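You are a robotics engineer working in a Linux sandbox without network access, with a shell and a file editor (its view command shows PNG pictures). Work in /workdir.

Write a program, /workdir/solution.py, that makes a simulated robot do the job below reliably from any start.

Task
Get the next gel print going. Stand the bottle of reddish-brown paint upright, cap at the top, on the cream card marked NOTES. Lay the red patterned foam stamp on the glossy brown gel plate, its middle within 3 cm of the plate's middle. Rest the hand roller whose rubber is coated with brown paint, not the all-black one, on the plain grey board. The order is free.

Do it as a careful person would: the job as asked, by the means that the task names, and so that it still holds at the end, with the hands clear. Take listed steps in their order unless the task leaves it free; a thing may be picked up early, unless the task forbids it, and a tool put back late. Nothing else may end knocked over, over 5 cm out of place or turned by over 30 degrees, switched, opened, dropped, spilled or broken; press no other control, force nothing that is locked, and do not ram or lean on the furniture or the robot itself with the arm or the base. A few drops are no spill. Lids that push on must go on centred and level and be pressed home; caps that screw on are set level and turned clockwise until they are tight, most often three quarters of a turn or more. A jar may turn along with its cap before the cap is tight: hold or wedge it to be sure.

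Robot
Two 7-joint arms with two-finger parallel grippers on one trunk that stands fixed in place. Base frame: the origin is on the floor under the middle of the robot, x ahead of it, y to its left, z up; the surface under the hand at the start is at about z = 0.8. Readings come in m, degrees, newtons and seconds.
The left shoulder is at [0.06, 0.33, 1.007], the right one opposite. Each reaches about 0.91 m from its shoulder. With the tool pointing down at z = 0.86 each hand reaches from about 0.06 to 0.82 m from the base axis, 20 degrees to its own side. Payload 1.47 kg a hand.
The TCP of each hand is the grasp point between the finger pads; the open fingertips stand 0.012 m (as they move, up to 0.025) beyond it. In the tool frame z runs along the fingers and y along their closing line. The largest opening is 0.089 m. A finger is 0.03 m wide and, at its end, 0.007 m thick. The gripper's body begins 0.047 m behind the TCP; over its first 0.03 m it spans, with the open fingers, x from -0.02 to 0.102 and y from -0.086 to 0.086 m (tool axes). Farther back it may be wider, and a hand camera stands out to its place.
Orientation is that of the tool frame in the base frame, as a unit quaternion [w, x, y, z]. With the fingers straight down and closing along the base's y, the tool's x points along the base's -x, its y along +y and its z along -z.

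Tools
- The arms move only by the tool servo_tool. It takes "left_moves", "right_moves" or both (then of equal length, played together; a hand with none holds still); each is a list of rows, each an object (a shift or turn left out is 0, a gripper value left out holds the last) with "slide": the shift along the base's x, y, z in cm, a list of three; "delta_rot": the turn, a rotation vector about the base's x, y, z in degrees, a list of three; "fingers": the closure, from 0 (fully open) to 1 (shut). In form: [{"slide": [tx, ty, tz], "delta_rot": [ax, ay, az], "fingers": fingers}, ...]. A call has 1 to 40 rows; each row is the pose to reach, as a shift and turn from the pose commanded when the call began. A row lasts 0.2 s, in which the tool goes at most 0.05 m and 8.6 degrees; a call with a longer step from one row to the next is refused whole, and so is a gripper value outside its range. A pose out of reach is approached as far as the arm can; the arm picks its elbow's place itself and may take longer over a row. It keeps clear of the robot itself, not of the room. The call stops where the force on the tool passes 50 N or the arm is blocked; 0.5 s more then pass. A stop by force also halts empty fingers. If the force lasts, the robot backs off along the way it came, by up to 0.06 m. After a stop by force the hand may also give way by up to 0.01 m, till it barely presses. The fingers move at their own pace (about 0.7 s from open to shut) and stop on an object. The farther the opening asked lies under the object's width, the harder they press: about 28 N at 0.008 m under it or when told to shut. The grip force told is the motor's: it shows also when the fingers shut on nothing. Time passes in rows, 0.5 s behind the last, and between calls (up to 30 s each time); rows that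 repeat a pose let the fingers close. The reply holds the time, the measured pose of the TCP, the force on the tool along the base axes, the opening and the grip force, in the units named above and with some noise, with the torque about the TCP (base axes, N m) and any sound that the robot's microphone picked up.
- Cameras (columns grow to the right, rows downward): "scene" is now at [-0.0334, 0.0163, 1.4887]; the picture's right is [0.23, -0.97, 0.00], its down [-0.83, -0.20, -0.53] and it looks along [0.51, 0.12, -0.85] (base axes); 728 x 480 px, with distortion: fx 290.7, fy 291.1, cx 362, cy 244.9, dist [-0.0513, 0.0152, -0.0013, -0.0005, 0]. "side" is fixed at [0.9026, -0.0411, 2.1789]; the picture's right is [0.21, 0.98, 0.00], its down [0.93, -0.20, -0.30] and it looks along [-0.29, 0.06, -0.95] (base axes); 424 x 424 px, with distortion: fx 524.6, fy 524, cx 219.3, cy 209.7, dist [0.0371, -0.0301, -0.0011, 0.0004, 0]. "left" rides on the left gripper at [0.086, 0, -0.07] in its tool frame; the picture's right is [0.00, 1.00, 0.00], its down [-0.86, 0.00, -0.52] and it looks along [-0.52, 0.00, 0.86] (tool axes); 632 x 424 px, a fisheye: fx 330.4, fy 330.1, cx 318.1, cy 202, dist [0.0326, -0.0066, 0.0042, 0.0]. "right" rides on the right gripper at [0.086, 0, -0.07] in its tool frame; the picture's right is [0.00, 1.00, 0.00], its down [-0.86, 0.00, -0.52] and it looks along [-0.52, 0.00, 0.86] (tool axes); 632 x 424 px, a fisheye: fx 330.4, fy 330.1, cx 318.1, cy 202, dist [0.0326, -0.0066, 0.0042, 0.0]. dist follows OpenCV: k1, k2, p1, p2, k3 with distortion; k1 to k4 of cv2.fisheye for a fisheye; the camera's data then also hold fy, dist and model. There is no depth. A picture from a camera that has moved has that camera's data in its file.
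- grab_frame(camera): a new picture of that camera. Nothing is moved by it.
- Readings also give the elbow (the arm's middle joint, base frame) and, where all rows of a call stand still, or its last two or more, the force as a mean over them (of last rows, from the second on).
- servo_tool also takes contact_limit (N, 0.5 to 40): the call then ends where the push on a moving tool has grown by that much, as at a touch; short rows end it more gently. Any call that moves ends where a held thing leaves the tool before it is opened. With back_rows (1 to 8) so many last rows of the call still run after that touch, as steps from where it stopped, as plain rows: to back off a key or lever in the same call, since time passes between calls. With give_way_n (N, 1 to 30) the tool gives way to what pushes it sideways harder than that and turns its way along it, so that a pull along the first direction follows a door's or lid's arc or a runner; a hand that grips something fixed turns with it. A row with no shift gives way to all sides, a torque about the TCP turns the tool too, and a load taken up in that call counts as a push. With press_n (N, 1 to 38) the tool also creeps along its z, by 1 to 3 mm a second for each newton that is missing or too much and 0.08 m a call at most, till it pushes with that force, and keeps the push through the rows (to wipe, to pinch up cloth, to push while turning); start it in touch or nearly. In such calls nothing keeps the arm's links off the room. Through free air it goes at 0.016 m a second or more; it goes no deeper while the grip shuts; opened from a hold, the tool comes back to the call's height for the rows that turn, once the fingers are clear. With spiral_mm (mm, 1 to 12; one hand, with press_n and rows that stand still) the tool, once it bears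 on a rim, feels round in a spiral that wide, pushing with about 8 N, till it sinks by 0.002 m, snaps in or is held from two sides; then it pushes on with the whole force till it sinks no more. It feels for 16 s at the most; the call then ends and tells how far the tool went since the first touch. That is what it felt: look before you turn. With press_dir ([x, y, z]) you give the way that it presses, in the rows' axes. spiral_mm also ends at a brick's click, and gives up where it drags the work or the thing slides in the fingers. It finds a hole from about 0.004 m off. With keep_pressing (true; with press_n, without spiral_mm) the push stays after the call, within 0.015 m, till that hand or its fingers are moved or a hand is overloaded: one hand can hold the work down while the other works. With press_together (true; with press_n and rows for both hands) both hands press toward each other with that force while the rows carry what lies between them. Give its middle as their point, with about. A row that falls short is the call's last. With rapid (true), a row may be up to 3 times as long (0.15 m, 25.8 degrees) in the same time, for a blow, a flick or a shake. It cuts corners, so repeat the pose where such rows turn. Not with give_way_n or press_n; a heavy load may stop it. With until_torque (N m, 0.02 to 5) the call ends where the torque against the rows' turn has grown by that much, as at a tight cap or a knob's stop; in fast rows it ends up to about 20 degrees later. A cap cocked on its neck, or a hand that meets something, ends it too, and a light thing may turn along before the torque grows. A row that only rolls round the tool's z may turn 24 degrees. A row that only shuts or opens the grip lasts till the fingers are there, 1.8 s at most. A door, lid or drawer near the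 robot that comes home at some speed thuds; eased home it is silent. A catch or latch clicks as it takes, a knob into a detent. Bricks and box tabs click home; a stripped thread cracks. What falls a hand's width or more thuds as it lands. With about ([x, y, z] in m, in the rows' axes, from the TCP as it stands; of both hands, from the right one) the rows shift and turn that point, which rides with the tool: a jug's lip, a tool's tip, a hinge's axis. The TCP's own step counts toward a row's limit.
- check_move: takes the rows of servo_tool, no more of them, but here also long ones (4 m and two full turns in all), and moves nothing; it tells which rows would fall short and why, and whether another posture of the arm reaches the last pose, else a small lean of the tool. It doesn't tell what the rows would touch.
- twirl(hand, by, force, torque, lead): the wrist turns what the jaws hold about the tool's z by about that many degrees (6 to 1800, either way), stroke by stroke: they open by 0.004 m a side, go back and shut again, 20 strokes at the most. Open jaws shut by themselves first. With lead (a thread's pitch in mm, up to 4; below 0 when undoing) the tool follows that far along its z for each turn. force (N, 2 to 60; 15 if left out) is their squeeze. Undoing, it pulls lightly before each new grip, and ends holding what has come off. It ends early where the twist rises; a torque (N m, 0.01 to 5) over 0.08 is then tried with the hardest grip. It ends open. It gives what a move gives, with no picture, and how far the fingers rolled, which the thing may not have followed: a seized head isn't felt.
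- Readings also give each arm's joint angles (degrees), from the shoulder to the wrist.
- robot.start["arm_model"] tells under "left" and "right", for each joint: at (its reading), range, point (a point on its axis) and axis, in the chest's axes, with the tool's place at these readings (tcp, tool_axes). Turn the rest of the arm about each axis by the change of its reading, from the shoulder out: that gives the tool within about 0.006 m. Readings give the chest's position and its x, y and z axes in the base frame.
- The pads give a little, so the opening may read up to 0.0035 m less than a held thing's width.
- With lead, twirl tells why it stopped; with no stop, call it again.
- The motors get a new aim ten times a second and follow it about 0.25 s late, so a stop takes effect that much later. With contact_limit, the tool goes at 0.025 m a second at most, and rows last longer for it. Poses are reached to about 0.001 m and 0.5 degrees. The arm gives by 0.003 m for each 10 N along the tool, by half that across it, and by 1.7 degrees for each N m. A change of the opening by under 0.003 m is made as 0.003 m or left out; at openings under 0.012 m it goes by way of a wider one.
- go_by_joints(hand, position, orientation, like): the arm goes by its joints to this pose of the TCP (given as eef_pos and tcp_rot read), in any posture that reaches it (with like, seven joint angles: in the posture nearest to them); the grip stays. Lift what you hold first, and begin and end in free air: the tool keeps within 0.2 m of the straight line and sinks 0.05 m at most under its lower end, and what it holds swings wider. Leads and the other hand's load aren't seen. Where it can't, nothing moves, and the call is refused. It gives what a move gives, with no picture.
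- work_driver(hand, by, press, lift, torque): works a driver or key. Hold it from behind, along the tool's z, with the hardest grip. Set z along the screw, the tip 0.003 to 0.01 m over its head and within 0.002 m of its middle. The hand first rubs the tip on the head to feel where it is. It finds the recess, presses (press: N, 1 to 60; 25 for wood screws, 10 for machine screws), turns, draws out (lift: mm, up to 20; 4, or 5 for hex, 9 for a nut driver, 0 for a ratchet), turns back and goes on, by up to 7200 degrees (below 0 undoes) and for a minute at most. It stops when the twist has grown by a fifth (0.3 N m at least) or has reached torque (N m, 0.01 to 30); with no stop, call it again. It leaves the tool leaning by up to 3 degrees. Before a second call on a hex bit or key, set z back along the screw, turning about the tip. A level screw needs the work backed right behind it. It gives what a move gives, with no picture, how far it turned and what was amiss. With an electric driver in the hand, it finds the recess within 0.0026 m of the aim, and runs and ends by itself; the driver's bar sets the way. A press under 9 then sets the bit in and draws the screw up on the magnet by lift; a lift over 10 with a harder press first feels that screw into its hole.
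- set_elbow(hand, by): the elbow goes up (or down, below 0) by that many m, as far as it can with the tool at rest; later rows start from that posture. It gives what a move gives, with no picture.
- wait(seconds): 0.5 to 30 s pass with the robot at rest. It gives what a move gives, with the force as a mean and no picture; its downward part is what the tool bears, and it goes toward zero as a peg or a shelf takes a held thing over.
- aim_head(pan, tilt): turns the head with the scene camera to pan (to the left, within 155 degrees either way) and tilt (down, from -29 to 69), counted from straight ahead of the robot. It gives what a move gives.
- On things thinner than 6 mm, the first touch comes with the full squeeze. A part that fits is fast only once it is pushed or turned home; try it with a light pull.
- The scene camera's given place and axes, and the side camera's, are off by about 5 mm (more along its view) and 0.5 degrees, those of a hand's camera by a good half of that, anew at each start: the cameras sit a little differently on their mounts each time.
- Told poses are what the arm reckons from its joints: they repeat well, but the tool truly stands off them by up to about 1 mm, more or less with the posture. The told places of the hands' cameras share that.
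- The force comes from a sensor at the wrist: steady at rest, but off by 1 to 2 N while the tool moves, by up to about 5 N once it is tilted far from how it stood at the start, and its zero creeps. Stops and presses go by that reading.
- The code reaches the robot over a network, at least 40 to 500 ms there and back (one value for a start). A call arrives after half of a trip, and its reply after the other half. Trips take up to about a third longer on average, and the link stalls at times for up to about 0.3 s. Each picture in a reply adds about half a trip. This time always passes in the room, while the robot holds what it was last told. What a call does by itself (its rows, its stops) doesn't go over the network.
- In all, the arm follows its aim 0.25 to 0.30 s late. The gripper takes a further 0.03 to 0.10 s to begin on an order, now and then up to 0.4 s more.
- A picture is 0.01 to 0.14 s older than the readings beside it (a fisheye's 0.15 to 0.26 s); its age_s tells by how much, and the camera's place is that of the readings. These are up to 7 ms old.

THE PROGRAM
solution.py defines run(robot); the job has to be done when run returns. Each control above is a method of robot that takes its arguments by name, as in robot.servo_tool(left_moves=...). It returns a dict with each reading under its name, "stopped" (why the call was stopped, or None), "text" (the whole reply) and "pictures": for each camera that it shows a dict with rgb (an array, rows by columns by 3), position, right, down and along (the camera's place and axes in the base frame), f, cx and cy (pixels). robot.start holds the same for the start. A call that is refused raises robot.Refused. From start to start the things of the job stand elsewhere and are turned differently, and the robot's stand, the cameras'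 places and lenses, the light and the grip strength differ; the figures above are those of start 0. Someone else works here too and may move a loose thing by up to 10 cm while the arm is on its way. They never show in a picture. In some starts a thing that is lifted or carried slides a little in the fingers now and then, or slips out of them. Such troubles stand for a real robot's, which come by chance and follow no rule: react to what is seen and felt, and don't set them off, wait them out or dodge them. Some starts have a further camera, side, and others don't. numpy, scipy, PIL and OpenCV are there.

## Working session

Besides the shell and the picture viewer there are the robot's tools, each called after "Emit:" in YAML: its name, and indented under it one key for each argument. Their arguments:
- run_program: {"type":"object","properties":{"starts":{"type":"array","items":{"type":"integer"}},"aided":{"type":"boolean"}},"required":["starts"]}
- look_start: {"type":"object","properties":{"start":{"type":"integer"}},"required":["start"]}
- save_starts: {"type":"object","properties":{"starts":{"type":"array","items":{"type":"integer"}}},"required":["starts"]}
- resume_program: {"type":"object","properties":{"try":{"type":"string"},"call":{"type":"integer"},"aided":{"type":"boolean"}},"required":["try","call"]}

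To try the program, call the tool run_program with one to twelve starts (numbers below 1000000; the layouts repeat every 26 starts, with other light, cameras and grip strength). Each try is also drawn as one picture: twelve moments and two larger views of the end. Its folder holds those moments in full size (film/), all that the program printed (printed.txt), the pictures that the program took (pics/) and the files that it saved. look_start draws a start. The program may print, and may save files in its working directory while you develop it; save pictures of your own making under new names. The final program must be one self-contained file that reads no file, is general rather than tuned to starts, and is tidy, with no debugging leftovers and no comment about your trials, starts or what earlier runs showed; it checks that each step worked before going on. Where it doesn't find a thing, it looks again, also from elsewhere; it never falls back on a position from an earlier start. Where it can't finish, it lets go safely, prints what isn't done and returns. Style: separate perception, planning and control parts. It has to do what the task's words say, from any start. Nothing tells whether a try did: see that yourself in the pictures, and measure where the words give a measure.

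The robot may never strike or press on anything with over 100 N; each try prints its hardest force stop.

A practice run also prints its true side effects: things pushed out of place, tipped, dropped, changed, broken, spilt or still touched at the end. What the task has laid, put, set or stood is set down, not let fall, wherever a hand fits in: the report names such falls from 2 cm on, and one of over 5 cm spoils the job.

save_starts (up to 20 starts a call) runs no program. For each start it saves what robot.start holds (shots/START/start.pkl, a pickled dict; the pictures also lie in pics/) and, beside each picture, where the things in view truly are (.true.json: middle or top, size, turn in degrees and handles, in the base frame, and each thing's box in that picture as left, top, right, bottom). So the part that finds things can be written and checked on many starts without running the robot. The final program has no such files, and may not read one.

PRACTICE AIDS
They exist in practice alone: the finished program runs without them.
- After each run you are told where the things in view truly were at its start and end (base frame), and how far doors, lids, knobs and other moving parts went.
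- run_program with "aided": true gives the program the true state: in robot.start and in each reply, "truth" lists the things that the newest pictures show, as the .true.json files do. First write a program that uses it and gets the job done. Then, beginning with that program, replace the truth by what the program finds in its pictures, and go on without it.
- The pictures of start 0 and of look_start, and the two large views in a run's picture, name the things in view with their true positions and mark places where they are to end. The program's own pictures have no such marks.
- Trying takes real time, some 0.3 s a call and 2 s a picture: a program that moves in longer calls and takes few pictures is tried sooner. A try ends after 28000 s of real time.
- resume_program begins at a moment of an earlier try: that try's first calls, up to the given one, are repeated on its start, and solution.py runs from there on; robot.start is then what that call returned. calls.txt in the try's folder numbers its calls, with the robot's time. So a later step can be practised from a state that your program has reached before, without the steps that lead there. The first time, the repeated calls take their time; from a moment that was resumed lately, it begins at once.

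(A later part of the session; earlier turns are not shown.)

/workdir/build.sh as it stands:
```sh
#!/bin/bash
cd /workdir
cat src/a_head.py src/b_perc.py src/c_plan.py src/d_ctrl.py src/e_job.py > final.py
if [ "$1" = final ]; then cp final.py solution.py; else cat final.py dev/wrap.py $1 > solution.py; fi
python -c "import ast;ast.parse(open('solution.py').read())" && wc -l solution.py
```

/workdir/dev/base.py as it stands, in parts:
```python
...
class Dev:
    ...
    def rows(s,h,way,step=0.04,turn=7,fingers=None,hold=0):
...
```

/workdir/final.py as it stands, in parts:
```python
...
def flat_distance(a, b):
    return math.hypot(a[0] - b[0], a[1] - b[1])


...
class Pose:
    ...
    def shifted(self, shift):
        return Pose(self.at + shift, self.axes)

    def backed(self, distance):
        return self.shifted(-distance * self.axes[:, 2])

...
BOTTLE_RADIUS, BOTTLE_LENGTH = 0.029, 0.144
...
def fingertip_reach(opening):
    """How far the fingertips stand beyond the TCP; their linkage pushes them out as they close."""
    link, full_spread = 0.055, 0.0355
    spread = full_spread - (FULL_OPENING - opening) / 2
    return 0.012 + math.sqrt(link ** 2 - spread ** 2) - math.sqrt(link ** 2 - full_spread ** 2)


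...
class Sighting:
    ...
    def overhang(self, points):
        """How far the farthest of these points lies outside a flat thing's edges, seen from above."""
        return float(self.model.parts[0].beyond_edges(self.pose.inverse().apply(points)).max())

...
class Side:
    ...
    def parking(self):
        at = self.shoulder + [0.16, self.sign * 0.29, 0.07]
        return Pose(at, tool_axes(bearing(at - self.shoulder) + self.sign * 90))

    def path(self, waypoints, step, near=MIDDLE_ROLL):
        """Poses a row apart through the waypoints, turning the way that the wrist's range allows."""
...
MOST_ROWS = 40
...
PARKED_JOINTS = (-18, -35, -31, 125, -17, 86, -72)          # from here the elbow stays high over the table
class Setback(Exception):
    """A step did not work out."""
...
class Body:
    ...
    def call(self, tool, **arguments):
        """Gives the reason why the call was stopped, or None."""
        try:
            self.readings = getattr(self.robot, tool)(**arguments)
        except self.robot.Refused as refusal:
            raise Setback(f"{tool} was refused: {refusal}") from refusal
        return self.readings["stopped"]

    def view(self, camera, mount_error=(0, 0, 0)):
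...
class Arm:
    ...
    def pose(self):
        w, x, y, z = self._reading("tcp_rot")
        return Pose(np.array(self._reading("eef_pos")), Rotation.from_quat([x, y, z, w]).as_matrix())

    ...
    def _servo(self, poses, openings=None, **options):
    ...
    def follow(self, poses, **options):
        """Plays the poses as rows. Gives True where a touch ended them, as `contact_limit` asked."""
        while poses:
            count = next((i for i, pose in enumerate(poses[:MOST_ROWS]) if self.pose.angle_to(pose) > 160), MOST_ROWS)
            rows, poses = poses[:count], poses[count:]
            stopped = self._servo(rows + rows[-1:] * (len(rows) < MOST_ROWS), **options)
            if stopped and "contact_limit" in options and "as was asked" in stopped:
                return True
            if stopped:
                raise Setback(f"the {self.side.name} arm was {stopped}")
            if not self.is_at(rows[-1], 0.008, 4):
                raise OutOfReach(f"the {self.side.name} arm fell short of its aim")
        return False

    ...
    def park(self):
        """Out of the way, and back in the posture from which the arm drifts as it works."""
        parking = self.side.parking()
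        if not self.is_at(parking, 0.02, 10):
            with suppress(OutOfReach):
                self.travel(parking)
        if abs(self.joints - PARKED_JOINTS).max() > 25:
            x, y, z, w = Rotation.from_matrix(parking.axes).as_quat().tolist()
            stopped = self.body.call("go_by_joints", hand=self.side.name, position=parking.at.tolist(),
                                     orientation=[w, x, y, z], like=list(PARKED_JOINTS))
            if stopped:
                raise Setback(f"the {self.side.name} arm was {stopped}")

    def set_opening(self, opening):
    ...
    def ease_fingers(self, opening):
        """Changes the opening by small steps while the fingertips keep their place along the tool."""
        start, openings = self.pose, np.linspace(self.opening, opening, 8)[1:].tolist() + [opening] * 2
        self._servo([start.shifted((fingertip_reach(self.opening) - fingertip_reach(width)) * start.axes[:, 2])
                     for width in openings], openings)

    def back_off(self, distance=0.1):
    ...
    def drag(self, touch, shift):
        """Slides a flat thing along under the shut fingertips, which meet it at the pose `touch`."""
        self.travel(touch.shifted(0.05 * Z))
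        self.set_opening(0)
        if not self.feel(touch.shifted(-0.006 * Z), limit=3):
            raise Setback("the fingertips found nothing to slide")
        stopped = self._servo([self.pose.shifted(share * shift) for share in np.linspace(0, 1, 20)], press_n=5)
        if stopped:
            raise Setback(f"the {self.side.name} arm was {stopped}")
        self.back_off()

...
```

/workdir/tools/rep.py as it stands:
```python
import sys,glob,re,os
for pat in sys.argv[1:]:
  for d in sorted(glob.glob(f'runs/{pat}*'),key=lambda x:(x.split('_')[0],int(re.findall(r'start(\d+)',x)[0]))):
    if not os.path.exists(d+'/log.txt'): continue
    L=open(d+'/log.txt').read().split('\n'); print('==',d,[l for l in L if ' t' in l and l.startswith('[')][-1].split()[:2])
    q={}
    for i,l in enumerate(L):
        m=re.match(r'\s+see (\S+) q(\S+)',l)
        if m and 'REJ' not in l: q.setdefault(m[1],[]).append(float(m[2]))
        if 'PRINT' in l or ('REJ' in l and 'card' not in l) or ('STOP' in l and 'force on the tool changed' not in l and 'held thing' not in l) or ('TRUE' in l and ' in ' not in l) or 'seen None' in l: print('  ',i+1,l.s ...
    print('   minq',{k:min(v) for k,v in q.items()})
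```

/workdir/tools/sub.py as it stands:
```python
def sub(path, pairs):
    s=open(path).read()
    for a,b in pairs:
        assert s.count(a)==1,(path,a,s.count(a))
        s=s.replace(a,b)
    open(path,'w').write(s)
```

```bash
cd /workdir && cat src/c_plan.py
```

```text
# ======================================================================================
# Planning
# ======================================================================================

DOWN = np.diag([-1.0, 1.0, -1.0])
TRAVEL_Z = 1.0                      # the TCP's height at which an empty hand passes over everything
RUN_UP = 0.08                       # from this far back the fingers go straight in to grip
MIDDLE_ROLL, ROLL_RANGE = 178.0, 168.0
WRIST_BEHIND_TCP, WRIST_OFFSET, WRIST_REACH = 0.247, 0.076, 0.635


def tool_axes(yaw, lean=0.0):
    """Fingers down with the camera behind them, seen along `yaw`, then leaning forward."""
    return turn(Z, yaw) @ turn(Y, -lean) @ DOWN


def swing_and_yaw(axes):
    """Splits the tool's axes into a swing from straight down (a rotation vector) and a yaw."""
    hinge = np.cross(-Z, axes[:, 2])
    swing = unit(hinge) * math.atan2(np.linalg.norm(hinge), -axes[2, 2])
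    return swing, bearing(-Rotation.from_rotvec(-swing).apply(axes[:, 0]))


@dataclass(frozen=True, eq=False)
class Side:
    """What one arm can reach."""
    name: str
    sign: int
    shoulder: np.ndarray

    def to_flange(self, tool):
        return tool.at - WRIST_BEHIND_TCP * tool.axes[:, 2] - self.shoulder

    def roll(self, tool, near=MIDDLE_ROLL):
        """The tool's turn against the arm, which is about the last joint's angle plus MIDDLE_ROLL."""
        return near + wrap(self.sign * (swing_and_yaw(tool.axes)[1] - bearing(self.to_flange(tool))) - near)

    def spare_reach(self, tool):
        flange, pointing = self.to_flange(tool), tool.axes[:, 2]
        wrist = flange - WRIST_OFFSET * unit(flange - (flange @ pointing) * pointing)
        return WRIST_REACH - float(np.linalg.norm(wrist))

    def ease(self, tool):
        """1 well inside the arm's reach and the wrist's range, 0 at their limits, below 0 beyond."""
        return min(1.0, self.spare_reach(tool) / 0.06, (ROLL_RANGE - abs(self.roll(tool) - MIDDLE_ROLL)) / 40)

    def drawn_in(self, tool):
        """The pose, brought as much nearer to the shoulder at its height as the arm's reach demands."""
        return tool.shifted(1.2 * min(0.0, self.spare_reach(tool)) * heading_vector(bearing(self.to_flange(tool))))

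    def effort(self, start, end):
        """A small cost for a move, which only tells equally good choices apart."""
        return 0.2 * flat_distance(start.at, end.at) + 0.0008 * abs(self.roll(end) - self.roll(start))

    def parking(self):
        at = self.shoulder + [0.16, self.sign * 0.29, 0.07]
        return Pose(at, tool_axes(bearing(at - self.shoulder) + self.sign * 90))

    def path(self, waypoints, step, near=MIDDLE_ROLL):
        """Poses a row apart through the waypoints, turning the way that the wrist's range allows."""
        poses, turn_step = [], min(7.5, 250 * step)
        for start, end in zip(waypoints, waypoints[1:]):
            (swing, yaw), (end_swing, end_yaw) = swing_and_yaw(start.axes), swing_and_yaw(end.axes)
            spin = wrap(end_yaw - yaw)
            if abs(spin) > 20:
                spin = (self.sign * (self.roll(end) - self.roll(start, near))
                        + wrap(bearing(self.to_flange(end)) - bearing(self.to_flange(start))))
            near = self.roll(end, self.roll(start, near) + self.sign * spin)
            angle = abs(spin) + math.degrees(np.linalg.norm(end_swing - swing))
            count = max(1, math.ceil(np.linalg.norm(end.at - start.at) / step), math.ceil(angle / turn_step))
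            for share in np.arange(1, count + 1) / count:
                lean = Rotation.from_rotvec(swing + share * (end_swing - swing)).as_matrix()
                poses.append(Pose(start.at + share * (end.at - start.at), lean @ tool_axes(yaw + share * spin)))
        return poses


SIDES = (Side("left", 1, np.array([0.06, 0.33, 1.007])), Side("right", -1, np.array([0.06, -0.33, 1.007])))


def look_pose(point, yaw, slant):
    """The tool at travel height with its camera on the point, `slant` off the vertical."""
    axes = tool_axes(yaw, slant - HAND_CAMERA_TILT)
    offset = axes @ HAND_CAMERA
    back = (TRAVEL_Z + offset[2] - point[2]) * math.tan(math.radians(slant))
    return Pose(point - back * heading_vector(yaw) - offset, axes).at_height(TRAVEL_Z)


def plan_look(hands, point, slant, yaws=range(0, 360, 20)):
    """The side and pose from which to look at a point. `hands` holds each usable side's tool pose."""
    options = [(side, look_pose(point, yaw, angle), abs(abs(angle) - slant))
               for side in hands for yaw in yaws for angle in range(-20, 71, 10)]
    side, pose, _ = max(options, key=lambda o: o[0].ease(o[1]) - 0.02 * o[2] - o[0].effort(hands[o[0]], o[1]))
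    return side, pose


def room(points, obstacles, plenty, least=0.0):
    """1 where the points keep `plenty` away from all obstacles, 0 where they keep only `least`."""
    return min([1.0] + [(obstacle.gap(points) - least) / (plenty - least) for obstacle in obstacles])


@dataclass(frozen=True, eq=False)
class Transfer:
    side: Side
    pick: Pose      # of the tool
    goal: Pose      # of the thing


def plan_transfer(chore, hands, thing, place, obstacles):
    """The best side, grip and goal for a thing among the chore's first workable choices, or None."""
    hand = np.concatenate(hand_blocks(chore.opening))

    def space(tool, clearance=0.0):
        points = tool.apply(hand)
        return room(points, obstacles, 0.02, clearance) if points[:, 2].min() > TABLE_Z else -1.0

    def scored(grip, cost, goals):
        pick = thing.pose @ grip
        pick_space = space(pick, chore.clearance)
        sides = [side for side in hands if min(pick_space, side.ease(pick), side.ease(pick.backed(RUN_UP))) > 0]
        for goal, goal_space in goals if sides else ():
            release = goal @ grip
            release_space = min(space(release), goal_space)
            for side in sides:
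                margins = (pick_space, side.ease(pick), release_space, side.ease(release))
                if min(margins) > 0:
                    effort = side.effort(hands[side], pick) + side.effort(pick, release)
                    yield sum(margins) - cost - effort, Transfer(side, pick, goal)

    for grips, goals in chore.choices(thing, place):
        goals = [(goal, room(goal.apply(thing.model.corners()), obstacles, 0.05)) for goal in goals]
        options = [option for grip, cost in grips for option in scored(grip, cost, goals)]
        if options:
            return max(options, key=lambda option: option[0])[1]
    return None


def plan_first_finger(pick, plate):
    """The side (-1 or 1 along the tool's y) of the finger that nudges the stamp: up its slope where
    it leans, else away from the plate."""
    slope = pick.axes[2, 1]
    if abs(slope) > 0.04:
        return -1 if slope > 0 else 1
    return min((-1, 1), key=lambda side: plate.gap(pick.apply([side * FULL_OPENING / 2 * Y])))


def plan_drag(hands, stamp, plate):
    """The side and pose with which shut fingertips touch the stamp's middle, and a shift away from the plate."""
    at = stamp.pose.at + fingertip_reach(0) * Z
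    side, pose = max(((side, Pose(at, tool_axes(yaw))) for side in hands for yaw in range(0, 360, 30)),
                     key=lambda option: option[0].ease(option[1]) - option[0].effort(hands[option[0]], option[1]))
    return side, pose, 0.07 * plate.outward(stamp.pose.at)


def plan_carry(side, start, end, load, gap, obstacles):
    """Tool poses from `start` to above `end` that keep the load (points in the tool frame) `gap` over
    the table, so that it can't fall far. It turns where there is the most room for that."""
    def low(tool):
        return tool.shifted((TABLE_Z + gap - tool.apply(load)[:, 2].min()) * Z)

    def route(shift):
        turning = Pose(start.at + shift, start.axes)
        waypoints = [start, turning, Pose(turning.at, end.axes), end]
        return [low(tool) for tool in side.path([low(tool) for tool in waypoints], 0.02)]

    def merit(poses):
        points = np.concatenate([tool.apply(load) for tool in poses])
        later = np.concatenate([tool.apply(load) for tool in poses[len(poses) // 5:]])
        return (room(points, obstacles, 0.01) + room(later, obstacles, 0.04)
                + min(side.ease(tool) for tool in poses[::2]) - 0.01 * len(poses))

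    shifts = [np.zeros(3), end.at - start.at]
    shifts += [far * heading_vector(way) for far in (0.06, 0.12) for way in range(0, 360, 45)]
    return side.path([start, low(start)], 0.01) + max(map(route, shifts), key=merit)


def laid_on(place, model, heading):
    """A long thing on the middle of a flat one, either way round."""
    return [resting(model, *place.pose.at[:2], heading + flip).shifted(place.model.rest_height * Z)
            for flip in (0, 180)]


# A chore tells what goes where and when that is done. Its choices come in the order in which they
# are tried: grips (poses of the tool in the thing's frame, each with a cost) and goals (poses of the
# thing). `opening` is that of the fingers on their way in, `clearance` the room they need there,
# `widths` the range in which they stop on a rigid thing, and `carry_gap` its height when carried.

class StampChore:
    words = "the red stamp is not on the middle of the gel plate"
    thing, place = STAMP, PLATE
    opening, clearance, widths, carry_gap = FULL_OPENING, 0.009, None, 0.03

    @staticmethod
    def is_done(stamp, plate):
        return flat_distance(stamp.pose.at, plate.pose.at) < 0.02

    @staticmethod
    def choices(stamp, plate):
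        """Gripped across its width, the fingertips just clear of what it lies on. It passes the plate's
        edge end first, so that there is room for the fingers wherever it might come to lie."""
        height = fingertip_reach(FULL_OPENING) + 0.0025 - STAMP.rest_height
        yield ([(Pose(np.array([x, 0, height]), tool_axes(yaw)), 10 * abs(x))
                for x in (0, -0.015, 0.015, -0.03, 0.03, -0.042, 0.042) for yaw in (0, 180)],
               laid_on(plate, STAMP, bearing(plate.outward(stamp.pose.at))))


class RollerChore:
    words = "the brown roller is not on the grey board"
    thing, place = ROLLER, BOARD
    opening, clearance, widths, carry_gap = 0.045, 0.0, (0.012, 0.026), 0.028

    @staticmethod
    def is_done(roller, board):
        feet = [[-0.08, 0, 0], [0.073, -0.05, 0], [0.073, 0.05, 0]]
        return board.overhang(roller.pose.apply(feet)) < -0.002

    @staticmethod
    def choices(roller, board):
        """Gripped by the handle, as near to the heavy rubber as there is room."""
        yield [(Pose(np.array([x, 0, 0.014]), tool_axes(yaw)), 15 * abs(x - 0.003))
               for x in (0.003, -0.012, -0.027) for yaw in (0, 180)], laid_on(board, ROLLER, board.pose.heading)


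class BottleChore:
    words = "the paint bottle does not stand on the NOTES card"
    thing, place = BOTTLE, CARD
    opening, clearance, widths, carry_gap = FULL_OPENING, 0.0, (0.05, 0.066), 0.034

    @staticmethod
    def is_done(bottle, card):
        return bottle.model is UPRIGHT_BOTTLE and flat_distance(bottle.pose.at, card.pose.at) < 0.018

    @staticmethod
    def grip(spin, lean, flip=0):
        axes = turn(X, spin) @ tool_axes(180, lean) @ turn(Z, flip)
        return Pose(0.0135 * X - 0.004 * axes[:, 2], axes)

    @staticmethod
    def standing_on(card):
        return [resting(UPRIGHT_BOTTLE, *card.pose.at[:2], heading).shifted(CARD.rest_height * Z)
                for heading in range(0, 360, 15)]

    @classmethod
    def choices(cls, bottle, card):
        """The fingers lean toward the bottle's base, so that they still point down once it stands.
        Where no arm can grip it so, it is first laid down nearer to the robot."""
        if bottle.model is UPRIGHT_BOTTLE:
            yield [(cls.grip(spin, 28), 0) for spin in range(0, 360, 15)], cls.standing_on(card)
            return
        yield [(cls.grip(0, lean), 0.03 * (28 - lean)) for lean in (28, 23, 18)], cls.standing_on(card)
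        yield ([(cls.grip(spin, lean, flip), 0.005 * (abs(spin) + abs(lean)))
                for spin in (0, -18, 18) for lean in (0, -20, 20, -35, 35) for flip in (0, 180)],
               [resting(BOTTLE, 0.54, y, heading) for y in (-0.25, -0.12, 0.3) for heading in (135, 180, 225)])


CHORES = (StampChore, RollerChore, BottleChore)
```

```bash
cd /workdir && cat runs/01[5-9]*/log.txt runs/02[02]*/log.txt 2>/dev/null | grep -E "STOP|stopped" | sed -E 's/^\[[0-9]+\] t[0-9]+ [LR] n([0-9]+) (feel)? (f[0-9.]+)?.* (STOP.*|stopped.*)$/\2|\3|\4/' | sed -E 's/STOP [0-9]+( of [0-9]+)?/STOP/' | sed -E 's/[0-9]+\.?[0-9]* N/X N/' | sort | uniq -c | sort -rn | head -30; head -5 runs/021_start107/calls.txt | cut -c1-250; grep -i -h "stop" runs/021*/calls.txt | cut -c1-200 | head
```

```text
     41 feel||STOP (left hand): the force on the tool changed by as muc
     32 feel||STOP (right hand): the force on the tool changed by as mu
     24 feel||STOP (left hand): the force on the tool changed by as much
     11 ||STOP (left hand): the held thing left the tool; the comma
      4 ||STOP (left hand): the held thing left the tool; the comman
      2 PRINT Setback with the stamp: the left arm was stopped in row 21 (left hand): the held thing left the tool; the commanded pose is now the measured one.
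      2 PRINT Setback with the stamp: the left arm was stopped in row 13 (left hand): the held thing left the tool; the commanded pose is now the measured one.
      1 ||STOP (right hand): the held thing left the tool; the comm
      1 ||STOP (left hand): the force on the tool passed its limit 
      1 PRINT Setback with the stamp: the left arm was stopped in row 9 (left hand): the held thing left the tool; the commanded pose is now the measured one.
      1 PRINT Setback with the stamp: the left arm was stopped in row 5 (left hand): the held thing left the tool; the commanded pose is now the measured one.
      1 PRINT Setback with the stamp: the left arm was stopped in row 4 (left hand): the held thing left the tool; the commanded pose is now the measured one.
      1 PRINT Setback with the stamp: the left arm was stopped in row 37 (left hand): the held thing left the tool; the commanded pose is now the measured one.
      1 PRINT Setback with the stamp: the left arm was stopped in row 33 (left hand): the held thing left the tool; the commanded pose is now the measured one.
      1 PRINT Setback with the stamp: the left arm was stopped in row 23 (left hand): the held thing left the tool; the commanded pose is now the measured one.
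      1 PRINT Setback with the stamp: the left arm was stopped in row 14 (left hand): the held thing left the tool; the commanded pose is now the measured one.
      1 PRINT Setback with the stamp: the left arm was stopped in row 14 (left hand): the force on the tool passed its limit at X N (the readings are from after the stop); the commanded pose is now the measured one.
      1 PRINT Setback with the bottle: the right arm was stopped in row 25 (right hand): the held thing left the tool; the commanded pose is now the measured one.
      1 PRINT Setback with the bottle: the left arm was stopped in row 7 (left hand): the held thing left the tool; the commanded pose is now the measured one.
      1 PRINT Setback with the bottle: the left arm was stopped in row 23 (left hand): the held thing left the tool; the commanded pose is now the measured one.
      1 PRINT Setback with the bottle: the left arm was stopped in row 21 (left hand): the held thing left the tool; the commanded pose is now the measured one.
      1 PRINT Setback with the bottle: the left arm was stopped in row 13 (left hand): the held thing left the tool; the commanded pose is now the measured one.
1 5.5 s servo_tool
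2 11.0 s servo_tool
3 12.2 s aim_head
4 13.4 s wait
5 13.5 s grab_frame
```

```bash
cd /workdir && grep -n -A8 "def fingertip_reach" src/*.py; cat runs/024_start107/printed.txt | head -30; grep -E " f0\.00 " runs/020*/log.txt | head -12 | cut -c1-220;  grep -E " f0\.33 " runs/020*/log.txt | head -12 | cut -c1-220
```

```text
src/a_head.py:184:def fingertip_reach(opening):
src/a_head.py-185-    """How far the fingertips stand beyond the TCP; their linkage pushes them out as they close."""
src/a_head.py-186-    link, full_spread = 0.055, 0.0355
src/a_head.py-187-    spread = full_spread - (FULL_OPENING - opening) / 2
src/a_head.py-188-    return 0.012 + math.sqrt(link ** 2 - spread ** 2) - math.sqrt(link ** 2 - full_spread ** 2)
src/a_head.py-189-
src/a_head.py-190-
src/a_head.py-191-def centred(held):
src/a_head.py-192-    """A pose in the tool frame, moved midway between the fingers."""
stopped in row 8 (left hand): the force on the tool changed by as much as was asked; the commanded pose now lies on the row's line, as far along as the tool got
{'left_eef_pos': [0.4794, 0.1498, 0.8334], 'left_tcp_rot': [-0.001, -0.707, 0.708, 0.004], 'left_ft_force': [0.0, 0.2, 0.2], 'left_wrist_torque': [-0.02, 0.0, 0.0], 'left_grip_width': 0.0624, 'left_finger_force': 10.1, 'left_elbow': [0.1451, 0.2771, 1.287]}
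runs/020_start0/log.txt:[21] t47 L n1  f0.00 [0.4324, 0.4545, 0.9542] q [-3, -14, -15, 134, -4, 60, -10] ez 1.303 F [0.5, -0.1, -0.3] w 0.0889 0.1 
runs/020_start0/log.txt:[28] t62 L n1  f0.00 [0.4332, 0.458, 0.826] q [-5, 0, -14, 144, -2, 36, -12] ez 1.3001 F [0.3, 0.0, -0.1] w 0.0889 0.0 
runs/020_start0/log.txt:[30] t66 L n1  f0.00 [0.4332, 0.4565, 0.9059] q [-5, -10, -13, 139, -5, 51, -10] ez 1.3041 F [0.3, 0.1, -0.3] w 0.0889 0.0 
runs/020_start0/log.txt:[41] t86 L n1  f0.00 [0.3864, 0.5038, 0.9547] q [2, -21, -28, 138, -11, 62, -12] ez 1.2969 F [0.1, -0.2, -0.1] w 0.0889 0.1 
runs/020_start0/log.txt:[51] t116 L n9  f0.00 [0.4812, 0.1497, 0.8221] q [38, 11, -14, 130, 4, 39, -70] ez 1.2847 F [0.3, -0.3, 0.1] w 0.0889 0.0 
runs/020_start0/log.txt:[53] t119 L n1  f0.00 [0.4805, 0.1504, 0.9219] q [37, 0, -14, 124, 0, 55, -67] ez 1.2999 F [-0.1, -0.2, -0.3] w 0.0889 0.1 
runs/020_start0/log.txt:[79] t175 R n1  f0.00 [0.4112, -0.2468, 0.93] q [-53, -39, 60, 140, 34, 66, 62] ez 1.2511 F [-0.2, 0.2, -0.2] w 0.0889 0.1 
runs/020_start0/log.txt:[103] t234 L n1  f0.00 [0.4682, -0.0604, 0.9564] q [35, 8, 16, 116, -35, 43, -107] ez 1.2901 F [-0.1, -0.8, 0.3] w 0.0889 0.0 
runs/020_start0/log.txt:[117] t270 L n1  f0.00 [0.7754, 0.1056, 0.8915] q [-39, 81, 74, 87, -38, 19, -48] ez 1.0389 F [-2.3, -3.7, 0.4] w 0.0889 0.0 
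runs/020_start0/log.txt:[119] t274 L n1  f0.00 [0.7309, 0.1812, 0.9392] q [-56, 76, 80, 102, -36, 22, -48] ez 1.0682 F [-2.3, -3.6, 0.2] w 0.0889 0.2 
runs/020_start2/log.txt:[23] t57 L n1  f0.00 [0.4327, 0.3574, 0.9547] q [-35, -20, 28, 137, 11, 61, 111] ez 1.2983 F [0.2, -0.3, 0.0] w 0.0888 0.0 
runs/020_start2/log.txt:[32] t81 L n9  f0.00 [0.5305, 0.1002, 0.8232] q [-10, 26, 39, 114, -22, 47, 131] ez 1.252 F [0.4, -0.1, 0.1] w 0.0888 0.0 
runs/020_start0/log.txt:[27] t61 L n9  f0.33 [0.4331, 0.4581, 0.8271] q [-5, -1, -14, 144, -2, 36, -11] ez 1.301 F [-0.3, 0.9, 3.1] w 0.0601 0.8 
runs/020_start0/log.txt:[47] t100 L n9  f0.33 [0.3859, 0.5101, 0.823] q [0, -4, -30, 148, -4, 36, -19] ez 1.303 F [0.2, -0.2, -0.3] w 0.0637 12.9 
runs/020_start2/log.txt:[29] t70 L n9  f0.33 [0.4378, 0.3617, 0.8235] q [-39, -3, 34, 147, 3, 36, 118] ez 1.3019 F [0.2, 0.1, 0.0] w 0.0633 12.6 
runs/020_start6/log.txt:[26] t60 L n9  f0.33 [0.51, 0.5141, 0.8228] q [-11, 15, -12, 124, 5, 41, 35] ez 1.2762 F [0.2, 0.2, 0.1] w 0.064 9.5 
runs/020_start7/log.txt:[27] t58 L n9  f0.33 [0.4075, 0.4714, 0.8239] q [-2, -4, -20, 147, -2, 36, -10] ez 1.302 F [-0.3, -0.1, -0.2] w 0.0621 9.2 
```

```bash
cd /workdir && cat > /tmp/edit.py <<'EOF'
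import sys; sys.path.insert(0,'tools')
from sub import sub
sub('src/d_ctrl.py',[
('''        """Gives the reason why the call was stopped, or None."""
''','''        """Tells whether a touch ended the call, as `contact_limit` asked. Any other stop is a setback."""
'''),
('''        return self.readings["stopped"]
''','''        stopped = self.readings["stopped"]
        if stopped and not ("contact_limit" in arguments and "as was asked" in stopped):
            raise Setback(f"{tool} was {stopped}")
        return bool(stopped)
'''),
('''        """Plays the poses as rows. Gives True where a touch ended them, as `contact_limit` asked."""
''','''        """Plays the poses as rows, and tells whether a touch ended them."""
'''),
('''            stopped = self._servo(rows + rows[-1:] * (len(rows) < MOST_ROWS), **options)
            if stopped and "contact_limit" in options and "as was asked" in stopped:
                return True
            if stopped:
                raise Setback(f"the {self.side.name} arm was {stopped}")
''','''            if self._servo(rows + rows[-1:] * (len(rows) < MOST_ROWS), **options):
                return True
'''),
('''            stopped = self.body.call("go_by_joints", hand=self.side.name, position=parking.at.tolist(),
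                                     orientation=[w, x, y, z], like=list(PARKED_JOINTS))
            if stopped:
                raise Setback(f"the {self.side.name} arm was {stopped}")
''','''            self.body.call("go_by_joints", hand=self.side.name, position=parking.at.tolist(),
                           orientation=[w, x, y, z], like=list(PARKED_JOINTS))
'''),
('''        """Changes the opening by small steps while the fingertips keep their place along the tool."""
        start, openings = self.pose, np.linspace(self.opening, opening, 8)[1:].tolist() + [opening] * 2
        self._servo([start.shifted((fingertip_reach(self.opening) - fingertip_reach(width)) * start.axes[:, 2])
                     for width in openings], openings)
''','''        """Changes the opening by small steps. The hand draws back as far as closing pushes the fingertips out."""
        openings = np.linspace(self.opening, opening, 8)[1:].tolist() + [opening] * 2
        self._servo([self.pose.backed(max(0.0, fingertip_reach(width) - fingertip_reach(self.opening)))
                     for width in openings], openings)
'''),
('''        stopped = self._servo([self.pose.shifted(share * shift) for share in np.linspace(0, 1, 20)], press_n=5)
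        if stopped:
            raise Setback(f"the {self.side.name} arm was {stopped}")
''','''        self._servo([self.pose.shifted(share * shift) for share in np.linspace(0, 1, 20)], press_n=5)
'''),
])
sub('src/c_plan.py',[
('flat_distance(bottle.pose.at, card.pose.at) < 0.018','flat_distance(bottle.pose.at, card.pose.at) < 0.014'),
])
EOF
python /tmp/edit.py && grep -n -A3 "def backed" src/a_head.py && grep -n "CARD = \|CARD_UNDER" -A6 src/a_head.py | head -50 && ./build.sh && awk 'length>120' final.py
```

```text
74:    def backed(self, distance):
75-        return self.shifted(-distance * self.axes[:, 2])
76-
77-    def at_height(self, z):
161:CARD = Model("card", (Sheet("cream", 0.127, 0.076),), 0.002, 360)
162-ROLLER = Model("roller", (Rod("black", -0.087, 0.016, 0.0105, 0.008),
163-                          Rod("brown", -0.052, 0.052, 0.016, 0.016, across_at=0.073)), 0.014, 360, pitch=2.0)
164-BOTTLE = Model("bottle", (Rod("labelled", -0.072, 0.0, BOTTLE_RADIUS, BOTTLE_RADIUS),
165-                          Rod("brown", 0.0, 0.046, BOTTLE_RADIUS, BOTTLE_RADIUS),
166-                          Rod("black", 0.046, 0.072, BOTTLE_RADIUS, BOTTLE_RADIUS)), BOTTLE_RADIUS, 360,
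167-               outline=(Rod("dark", -0.070, 0.071, 0.027, 0.027),))    # its glossy rim mirrors the room
--
171:CARD_UNDER_BOTTLE = replace(CARD, slant=40.0)
172-
173-
174-def resting(model, x, y, heading):
175-    return Pose(np.array([x, y, TABLE_Z + model.rest_height]), turn(Z, heading) @ turn(Y, -model.pitch))
176-
177-
1359 solution.py
```

```bash
cd /workdir && grep -n -A8 "def overhang" src/*.py && grep -n "BOTTLE_RADIUS =" src/*.py && cat > /tmp/edit.py <<'EOF'
import sys; sys.path.insert(0,'tools')
from sub import sub
sub('src/c_plan.py',[
('flat_distance(bottle.pose.at, card.pose.at) < 0.014','card.overhang(bottle.pose.at) < -0.9 * BOTTLE_RADIUS'),
])
EOF
python /tmp/edit.py && ./build.sh && awk 'length>120' final.py
```

```text
src/b_perc.py:103:    def overhang(self, points):
src/b_perc.py-104-        """How far the farthest of these points lies outside a flat thing's edges, seen from above."""
src/b_perc.py-105-        return float(self.model.parts[0].beyond_edges(self.pose.inverse().apply(points)).max())
src/b_perc.py-106-
src/b_perc.py-107-    def outward(self, point):
src/b_perc.py-108-        """The direction in which a flat thing's edge faces, of the edge that is nearest to the point."""
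src/b_perc.py-109-        local = self.pose.inverse().apply(point)
src/b_perc.py-110-        axis = self.model.parts[0].beyond_edges(local).argmax()
src/b_perc.py-111-        return self.pose.axes[:, axis] * math.copysign(1, local[axis])Traceback (most recent call last):
  File "/tmp/edit.py", line 3, in <module>
    sub('src/d_ctrl.py',[
    ~~~^^^^^^^^^^^^^^^^^^
    ('''        """Gives the reason why the call was stopped, or None."""
    ^^^^^^^^^^^^^^^^^^^^^^^^^^^^^^^^^^^^^^^^^^^^^^^^^^^^^^^^^^^^^^^^^^^^^
    ...<39 lines>...
    '''),
    ^^^^^
    ])
    ^^
  File "/workdir/tools/sub.py", line 4, in sub
    assert s.count(a)==1,(path,a,s.count(a))
           ^^^^^^^^^^^^^
AssertionError: ('src/d_ctrl.py', '        """Gives the reason why the call was stopped, or None."""\n', 0)
```

```bash
cd /workdir && grep -n "BOTTLE_RADIUS" src/a_head.py | head -2; cat > /tmp/edit.py <<'EOF'
import sys; sys.path.insert(0,'tools')
from sub import sub
sub('src/c_plan.py',[
('flat_distance(bottle.pose.at, card.pose.at) < 0.014','card.overhang(bottle.pose.at) < -0.9 * BOTTLE_RADIUS'),
])
EOF
python /tmp/edit.py && ./build.sh && awk 'length>120' final.py; grep -n -A4 "def beyond_edges" src/a_head.py; grep -n -A4 "def apply" src/a_head.py
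```

```text
157:BOTTLE_RADIUS, BOTTLE_LENGTH = 0.029, 0.144
164:BOTTLE = Model("bottle", (Rod("labelled", -0.072, 0.0, BOTTLE_RADIUS, BOTTLE_RADIUS),
1359 solution.py
102:    def beyond_edges(self, points):
103-        return abs(points[..., :2]) - [self.length / 2, self.width / 2]
104-
105-    def distance(self, points):
106-        return box_distance(np.column_stack([self.beyond_edges(points), points[:, 2]]))
65:    def apply(self, points):
66-        return np.asarray(points, float) @ self.axes.T + self.at
67-
68-    def inverse(self):
69-        return Pose(-self.axes.T @ self.at, self.axes.T)
```

Emit:
run_program:
  starts: [107,111,112,102,106]
  aided: true

```text
start 107: the program ran to its end; ended at 261 s after 121 calls; force stops 0; side effects: none; picture: runs/025_start107/film.png
truly, at the start (base frame, m): burnt sienna paint bottle middle [0.552, -0.06, 0.829], turned -90.0 degrees; chipboard journal card middle [0.752, 0.133, 0.801], turned -108.0 degrees; damask foam stamp middle [0.328, 0.484, 0.804], turned 87.0 degrees; gel plate face top [0.48, 0.15, 0.809], turned -90.0 degrees; sienna brayer middle [0.369, -0.08, 0.813], turned -46.0 degrees; greyboard cover middle [0.406, -0.311, 0.801], turned -122.0 degrees; gel printing plate middle [0.48, 0.15, 0.804], turned -90.0 degrees; burnt sienna paint bottle lid middle [0.48, -0.06, 0.829], turned to 0.0 degrees (shut 0.0, open 150.0); sienna brayer roller middle [0.426, -0.024, 0.816], turned to -2.5 degrees (shut 0.0, open 360.0); small teal and brown print middle [0.793, 0.351, 0.8], its own corners [[0.71, 0.382, 0.8], [0.784, 0.263, 0.8], [0.876, 0.32, 0.801], [0.802, 0.439, 0.8]], 100% lying open
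truly, at the end (base frame, m): burnt sienna paint bottle middle [0.753, 0.13, 0.87], turned 34.0 degrees; chipboard journal card middle [0.752, 0.133, 0.801], turned -108.0 degrees; damask foam stamp middle [0.48, 0.151, 0.813], turned 0.0 degrees; gel plate face top [0.48, 0.15, 0.809], turned -90.0 degrees; sienna brayer middle [0.399, -0.308, 0.816], turned -121.0 degrees; greyboard cover middle [0.406, -0.311, 0.801], turned -122.0 degrees; sienna brayer roller middle [0.467, -0.35, 0.818], turned to -5.5 degrees (shut 0.0, open 360.0)
truly, parts that move: burnt sienna paint bottle lid turns from 0 (shut) to 150 (open) degrees: 0 at the start, 0 to 0 on the way, -0 at the end; sienna brayer roller turns from 0 (shut) to 360 (open) degrees: -2.5 at the start, -5.5 to -0.8 on the way, -5.5 at the end; spare black brayer roller turns from 0 (shut) to 360 (open) degrees: 0 at the start, 0 to 0 on the way, 0 at the end; lime green paint bottle lid turns from 0 (shut) to 150 (open) degrees: 0 at the start, 0 to 0 on the way, 0 at the end; pewter grey paint tube lid turns from 0 (shut) to 150 (open) degrees: -0 at the start, -0 to -0 on the way, -0 at the end
Done: stamp, roller and bottle are in their places.

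start 111: the program ran to its end; ended at 373 s after 169 calls; force stops 0; side effects: none; picture: runs/025_start111/film.png
truly, at the start (base frame, m): burnt sienna paint bottle middle [0.502, -0.11, 0.829], turned -90.0 degrees; chipboard journal card middle [0.667, 0.129, 0.801], turned -149.0 degrees; damask foam stamp middle [0.408, 0.465, 0.804], turned 101.0 degrees; gel plate face top [0.43, 0.1, 0.809], turned -90.0 degrees; sienna brayer middle [0.357, -0.266, 0.813], turned 33.0 degrees; greyboard cover middle [0.339, -0.476, 0.801], turned -2.0 degrees; burnt sienna paint bottle lid middle [0.43, -0.11, 0.829], turned to 0.0 degrees (shut 0.0, open 150.0); sienna brayer roller middle [0.313, -0.199, 0.816], turned to -2.5 degrees (shut 0.0, open 360.0); gel printing plate middle [0.43, 0.1, 0.804], turned -90.0 degrees; bottom tea-dyed page middle [0.66, -0.335, 0.8], its own corners [[0.517, -0.232, 0.8], [0.524, -0.448, 0.801], [0.803, -0.438, 0.8], [0.796, -0.222, 0.8]], 100% lying open; middle tea-dyed page middle [0.663, -0.339, 0.801], its own corners [[0.524, -0.23, 0.8], [0.522, -0.446, 0.801], [0.801, -0.448, 0.8], [0.803, -0.232, 0.801]], 100% lying open; top tea-dyed page middle [0.666, -0.343, 0.801], its own corners [[0.532, -0.228, 0.801], [0.521, -0.444, 0.801], [0.8, -0.458, 0.801], [0.811, -0.243, 0.801]], 100% lying open; small teal and brown print middle [0.743, 0.301, 0.8], its own corners [[0.66, 0.332, 0.8], [0.734, 0.213, 0.8], [0.826, 0.27, 0.801], [0.752, 0.389, 0.8]], 100% lying open; spare black brayer middle [0.618, -0.54, 0.813], turned -87.0 degrees; pebble stencil middle [0.707, 0.412, 0.801], its own corners [[0.647, 0.619, 0.8], [0.501, 0.352, 0.802], [0.768, 0.205, 0.803], [0.914, 0.473, 0.8]], 100%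 lying open
truly, at the end (base frame, m): burnt sienna paint bottle middle [0.67, 0.126, 0.87], turned -44.0 degrees; chipboard journal card middle [0.667, 0.129, 0.801], turned -149.0 degrees; damask foam stamp middle [0.429, 0.1, 0.813], turned 0.0 degrees; gel plate face top [0.43, 0.1, 0.809], turned -90.0 degrees; sienna brayer middle [0.337, -0.485, 0.816], turned -2.0 degrees; greyboard cover middle [0.339, -0.476, 0.801], turned -2.0 degrees; sienna brayer roller middle [0.341, -0.405, 0.818], turned to -3.5 degrees (shut 0.0, open 360.0)
truly, parts that move: burnt sienna paint bottle lid turns from 0 (shut) to 150 (open) degrees: 0 at the start, 0 to 0 on the way, -0 at the end; sienna brayer roller turns from 0 (shut) to 360 (open) degrees: -2.5 at the start, -3.6 to -2.5 on the way, -3.5 at the end; spare black brayer roller turns from 0 (shut) to 360 (open) degrees: 0 at the start, 0 to 0 on the way, 0 at the end; lime green paint bottle lid turns from 0 (shut) to 150 (open) degrees: 0 at the start, 0 to 0 on the way, 0 at the end
Setback with the bottle: servo_tool was stopped in row 20 (left hand): the held thing left the tool; the commanded pose is now the measured one.
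Setback with the bottle: servo_tool was stopped in row 17 (left hand): the held thing left the tool; the commanded pose is now the measured one.
Done: stamp, roller and bottle are in their places.

start 112: the program ran to its end; ended at 273 s after 123 calls; force stops 0; side effects: none; picture: runs/025_start112/film.png
truly, at the start (base frame, m): burnt sienna paint bottle middle [0.552, -0.06, 0.829], turned -90.0 degrees; chipboard journal card middle [0.777, 0.14, 0.801], turned -5.0 degrees; damask foam stamp middle [0.34, 0.345, 0.804], turned 126.0 degrees; gel plate face top [0.48, 0.15, 0.809], turned -90.0 degrees; sienna brayer middle [0.32, -0.05, 0.813], turned -90.0 degrees; greyboard cover middle [0.395, -0.343, 0.801], turned -105.0 degrees; gel printing plate middle [0.48, 0.15, 0.804], turned -90.0 degrees; sienna brayer roller middle [0.4, -0.05, 0.816], turned to -2.6 degrees (shut 0.0, open 360.0); burnt sienna paint bottle lid middle [0.48, -0.06, 0.829], turned to 0.0 degrees (shut 0.0, open 150.0)
truly, at the end (base frame, m): burnt sienna paint bottle middle [0.777, 0.14, 0.87], turned 47.0 degrees; chipboard journal card middle [0.777, 0.14, 0.801], turned -5.0 degrees; damask foam stamp middle [0.481, 0.15, 0.813], turned -180.0 degrees; gel plate face top [0.48, 0.15, 0.809], turned -90.0 degrees; sienna brayer middle [0.388, -0.341, 0.816], turned -105.0 degrees; greyboard cover middle [0.395, -0.343, 0.801], turned -105.0 degrees; sienna brayer roller middle [0.465, -0.361, 0.818], turned to -4.0 degrees (shut 0.0, open 360.0)
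truly, parts that move: sienna brayer roller turns from 0 (shut) to 360 (open) degrees: -2.6 at the start, -4 to -2.6 on the way, -4 at the end; burnt sienna paint bottle lid turns from 0 (shut) to 150 (open) degrees: 0 at the start, 0 to 0 on the way, -0 at the end; spare black brayer roller turns from 0 (shut) to 360 (open) degrees: 0 at the start, 0 to 0 on the way, 0 at the end; lime green paint bottle lid turns from 0 (shut) to 150 (open) degrees: 0 at the start, 0 to 0 on the way, 0 at the end; pewter grey paint tube lid turns from 0 (shut) to 150 (open) degrees: -0 at the start, -0 to -0 on the way, -0 at the end
Done: stamp, roller and bottle are in their places.

start 102: the program ran to its end; ended at 363 s after 152 calls; force stops 0; side effects: none; picture: runs/025_start102/film.png
truly, at the start (base frame, m): burnt sienna paint bottle middle [0.552, -0.16, 0.829], turned -90.0 degrees; chipboard journal card middle [0.755, 0.096, 0.801], turned -22.0 degrees; damask foam stamp middle [0.449, 0.359, 0.804], turned 83.0 degrees; gel plate face top [0.48, 0.05, 0.809], turned -90.0 degrees; sienna brayer middle [0.372, -0.125, 0.813], turned 87.0 degrees; greyboard cover middle [0.392, -0.426, 0.801], turned -49.0 degrees; burnt sienna paint bottle lid middle [0.48, -0.16, 0.829], turned to 0.0 degrees (shut 0.0, open 150.0); sienna brayer roller middle [0.293, -0.12, 0.816], turned to -2.5 degrees (shut 0.0, open 360.0); gel printing plate middle [0.48, 0.05, 0.804], turned -90.0 degrees; bottom tea-dyed page middle [0.71, -0.385, 0.8], its own corners [[0.567, -0.282, 0.8], [0.574, -0.498, 0.801], [0.853, -0.488, 0.8], [0.846, -0.272, 0.8]], 100% lying open; middle tea-dyed page middle [0.713, -0.389, 0.801], its own corners [[0.574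, -0.28, 0.8], [0.572, -0.496, 0.801], [0.851, -0.498, 0.8], [0.853, -0.282, 0.801]], 100% lying open; top tea-dyed page middle [0.716, -0.393, 0.801], its own corners [[0.582, -0.278, 0.801], [0.571, -0.494, 0.801], [0.85, -0.508, 0.801], [0.861, -0.293, 0.801]], 100% lying open
truly, at the end (base frame, m): burnt sienna paint bottle middle [0.753, 0.096, 0.87], turned 162.0 degrees; chipboard journal card middle [0.755, 0.096, 0.801], turned -22.0 degrees; damask foam stamp middle [0.48, 0.05, 0.813], turned 0.0 degrees; gel plate face top [0.48, 0.05, 0.809], turned -90.0 degrees; sienna brayer middle [0.387, -0.43, 0.816], turned -49.0 degrees; greyboard cover middle [0.392, -0.426, 0.801], turned -49.0 degrees; sienna brayer roller middle [0.447, -0.378, 0.818], turned to -5.3 degrees (shut 0.0, open 360.0)
truly, parts that move: burnt sienna paint bottle lid turns from 0 (shut) to 150 (open) degrees: 0 at the start, 0 to 0 on the way, -0 at the end; sienna brayer roller turns from 0 (shut) to 360 (open) degrees: -2.5 at the start, -5.3 to -2.5 on the way, -5.3 at the end; spare black brayer roller turns from 0 (shut) to 360 (open) degrees: 0 at the start, 0 to 0 on the way, 0 at the end; lime green paint bottle lid turns from 0 (shut) to 150 (open) degrees: 0 at the start, 0 to 0 on the way, 0 at the end; pewter grey paint tube lid turns from 0 (shut) to 150 (open) degrees: -0 at the start, -0 to -0 on the way, -0 at the end
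Setback with the bottle: servo_tool was stopped in row 34 (left hand): the held thing left the tool; the commanded pose is now the measured one.
Done: stamp, roller and bottle are in their places.

start 106: the program ran to its end; ended at 502 s after 198 calls; force stops 0; side effects: none; picture: runs/025_start106/film.png
truly, at the start (base frame, m): burnt sienna paint bottle middle [0.602, -0.11, 0.829], turned -90.0 degrees; chipboard journal card middle [0.857, 0.066, 0.801], turned 58.0 degrees; damask foam stamp middle [0.433, 0.358, 0.804], turned -146.0 degrees; gel plate face top [0.53, 0.1, 0.809], turned -90.0 degrees; sienna brayer middle [0.388, -0.145, 0.813], turned -132.0 degrees; greyboard cover middle [0.456, -0.346, 0.801], turned -94.0 degrees; gel printing plate middle [0.53, 0.1, 0.804], turned -90.0 degrees; burnt sienna paint bottle lid middle [0.53, -0.11, 0.829], turned to 0.0 degrees (shut 0.0, open 150.0)
truly, at the end (base frame, m): burnt sienna paint bottle middle [0.857, 0.067, 0.87], turned -67.0 degrees; chipboard journal card middle [0.857, 0.066, 0.801], turned 58.0 degrees; damask foam stamp middle [0.53, 0.101, 0.813], turned -180.0 degrees; gel plate face top [0.53, 0.101, 0.809], turned -90.0 degrees; sienna brayer middle [0.449, -0.346, 0.816], turned -94.0 degrees; greyboard cover middle [0.456, -0.346, 0.801], turned -94.0 degrees
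truly, parts that move: burnt sienna paint bottle lid turns from 0 (shut) to 150 (open) degrees: 0 at the start, 0 to 0 on the way, -0 at the end; sienna brayer roller turns from 0 (shut) to 360 (open) degrees: -2.5 at the start, -3.3 to -1.4 on the way, -3.3 at the end; spare black brayer roller turns from 0 (shut) to 360 (open) degrees: 0 at the start, 0 to 0 on the way, 0 at the end; lime green paint bottle lid turns from 0 (shut) to 150 (open) degrees: 0 at the start, 0 to 0 on the way, 0 at the end; pewter grey paint tube lid turns from 0 (shut) to 150 (open) degrees: -0 at the start, -0 to -0 on the way, -0 at the end; turquoise paint tube lid turns from 0 (shut) to 150 (open) degrees: -0 at the start, -0 to -0 on the way, -0 at the end
Setback with the bottle: servo_tool was stopped in row 26 (left hand): the held thing left the tool; the commanded pose is now the measured one.
Setback with the bottle: servo_tool was stopped in row 16 (left hand): the held thing left the tool; the commanded pose is now the measured one.
Done: stamp, roller and bottle are in their places.
```

```bash
cd /workdir && python tools/rep.py 025 | tail -40 | cut -c1-200; grep -E " n9  f0\.00 " runs/025*/log.txt | cut -c1-200; ./build.sh final && cp solution.py dev/final_v2.py && python -m pyflakes solution.py 2>&1 | head
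```

```text
== runs/025_start102 ['[152]', 't363']
   100 TRUE a paint bottle [0.553, -0.159, 0.829] -> [0.581, -0.231, 0.829] yaw -90.0 -> -45.0 tilt 90
   101 PRINT Setback with the bottle: servo_tool was stopped in row 34 (left hand): the held thing left the tool; the commanded pose is now the measured one.
   168 PRINT Done: stamp, roller and bottle are in their places.
   minq {'stamp': 0.99, 'plate': 0.87, 'roller': 0.85, 'board': 0.94, 'bottle': 0.81, 'card': 0.96, 'stamp^': 0.99, 'bottle^': 0.82, 'card^': 0.75}
== runs/025_start106 ['[198]', 't502']
   97 TRUE a paint bottle [0.602, -0.11, 0.829] -> [0.64, -0.199, 0.829] yaw -90.0 -> 147.0 tilt 90
   98 PRINT Setback with the bottle: servo_tool was stopped in row 26 (left hand): the held thing left the tool; the commanded pose is now the measured one.
   100 TRUE a paint bottle [0.64, -0.199, 0.829] -> [0.658, -0.211, 0.829] yaw 147.0 -> 146.0 tilt 90
   124 INHAND snap 24 thought [13.  0.  5.] seen None true [12.  2.  5.]
   156 PRINT Setback with the bottle: servo_tool was stopped in row 16 (left hand): the held thing left the tool; the commanded pose is now the measured one.
   220 PRINT Done: stamp, roller and bottle are in their places.
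   minq {'stamp': 0.99, 'plate': 0.88, 'roller': 0.9, 'board': 0.82, 'bottle': 0.6, 'card': 0.95, 'stamp^': 0.98, 'bottle^': 0.77, 'card^': 0.57}
== runs/025_start107 ['[121]', 't261']
   135 PRINT Done: stamp, roller and bottle are in their places.
   minq {'stamp': 0.99, 'plate': 0.87, 'roller': 0.85, 'board': 0.85, 'bottle': 0.88, 'card': 0.95, 'stamp^': 0.98, 'bottle^': 0.76, 'card^': 0.85}
== runs/025_start111 ['[169]', 't373']
   98 TRUE a paint bottle [0.503, -0.109, 0.829] -> [0.633, -0.152, 0.829] yaw -90.0 -> -74.0 tilt 90
   99 PRINT Setback with the bottle: servo_tool was stopped in row 20 (left hand): the held thing left the tool; the commanded pose is now the measured one.
   122 TRUE a paint bottle [0.633, -0.15, 0.829] -> [0.6, -0.133, 0.829] yaw -74.0 -> -60.0 tilt 90
   123 PRINT Setback with the bottle: servo_tool was stopped in row 17 (left hand): the held thing left the tool; the commanded pose is now the measured one.
   185 PRINT Done: stamp, roller and bottle are in their places.
   minq {'stamp': 0.99, 'plate': 0.88, 'roller': 0.77, 'board': 0.64, 'bottle': 0.76, 'card': 0.97, 'stamp^': 0.99, 'bottle^': 0.61, 'card^': 0.62}
== runs/025_start112 ['[123]', 't273']
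   137 PRINT Done: stamp, roller and bottle are in their places.
   minq {'stamp': 0.99, 'plate': 0.88, 'roller': 0.84, 'board': 0.99, 'bottle': 0.93, 'card': 0.97, 'stamp^': 0.96, 'bottle^': 0.8, 'card^': 0.7}
runs/025_start102/log.txt:[32] t79 L n9  f0.00 [0.4803, 0.0506, 0.8315] q [16, 18, 18, 119, -8, 44, -51] ez 1.2699 F [-0.1, -0.4, -0.1] w 0.0889 0.1 
runs/025_start106/log.txt:[31] t86 L n9  f0.00 [0.5297, 0.1002, 0.8317] q [2, 22, 25, 115, -13, 46, 125] ez 1.2608 F [0.1, 0.1, 0.1] w 0.0884 0.1 
runs/025_start107/log.txt:[30] t75 L n9  f0.00 [0.4798, 0.1499, 0.832] q [42, 10, -19, 130, 5, 41, -70] ez 1.2871 F [0.2, 0.0, 0.2] w 0.0888 0.0 
runs/025_start111/log.txt:[32] t78 L n9  f0.00 [0.4291, 0.101, 0.8314] q [40, 5, -8, 135, 0, 39, -59] ez 1.2942 F [0.2, 0.2, 0.1] w 0.0888 0.1 
runs/025_start112/log.txt:[30] t72 L n9  f0.00 [0.48, 0.1497, 0.8307] q [-18, 12, 42, 130, -13, 41, 123] ez 1.2849 F [0.3, 0.3, 0.0] w 0.0888 0.0 
1286 solution.py
python3.13: No module named pyflakes
```

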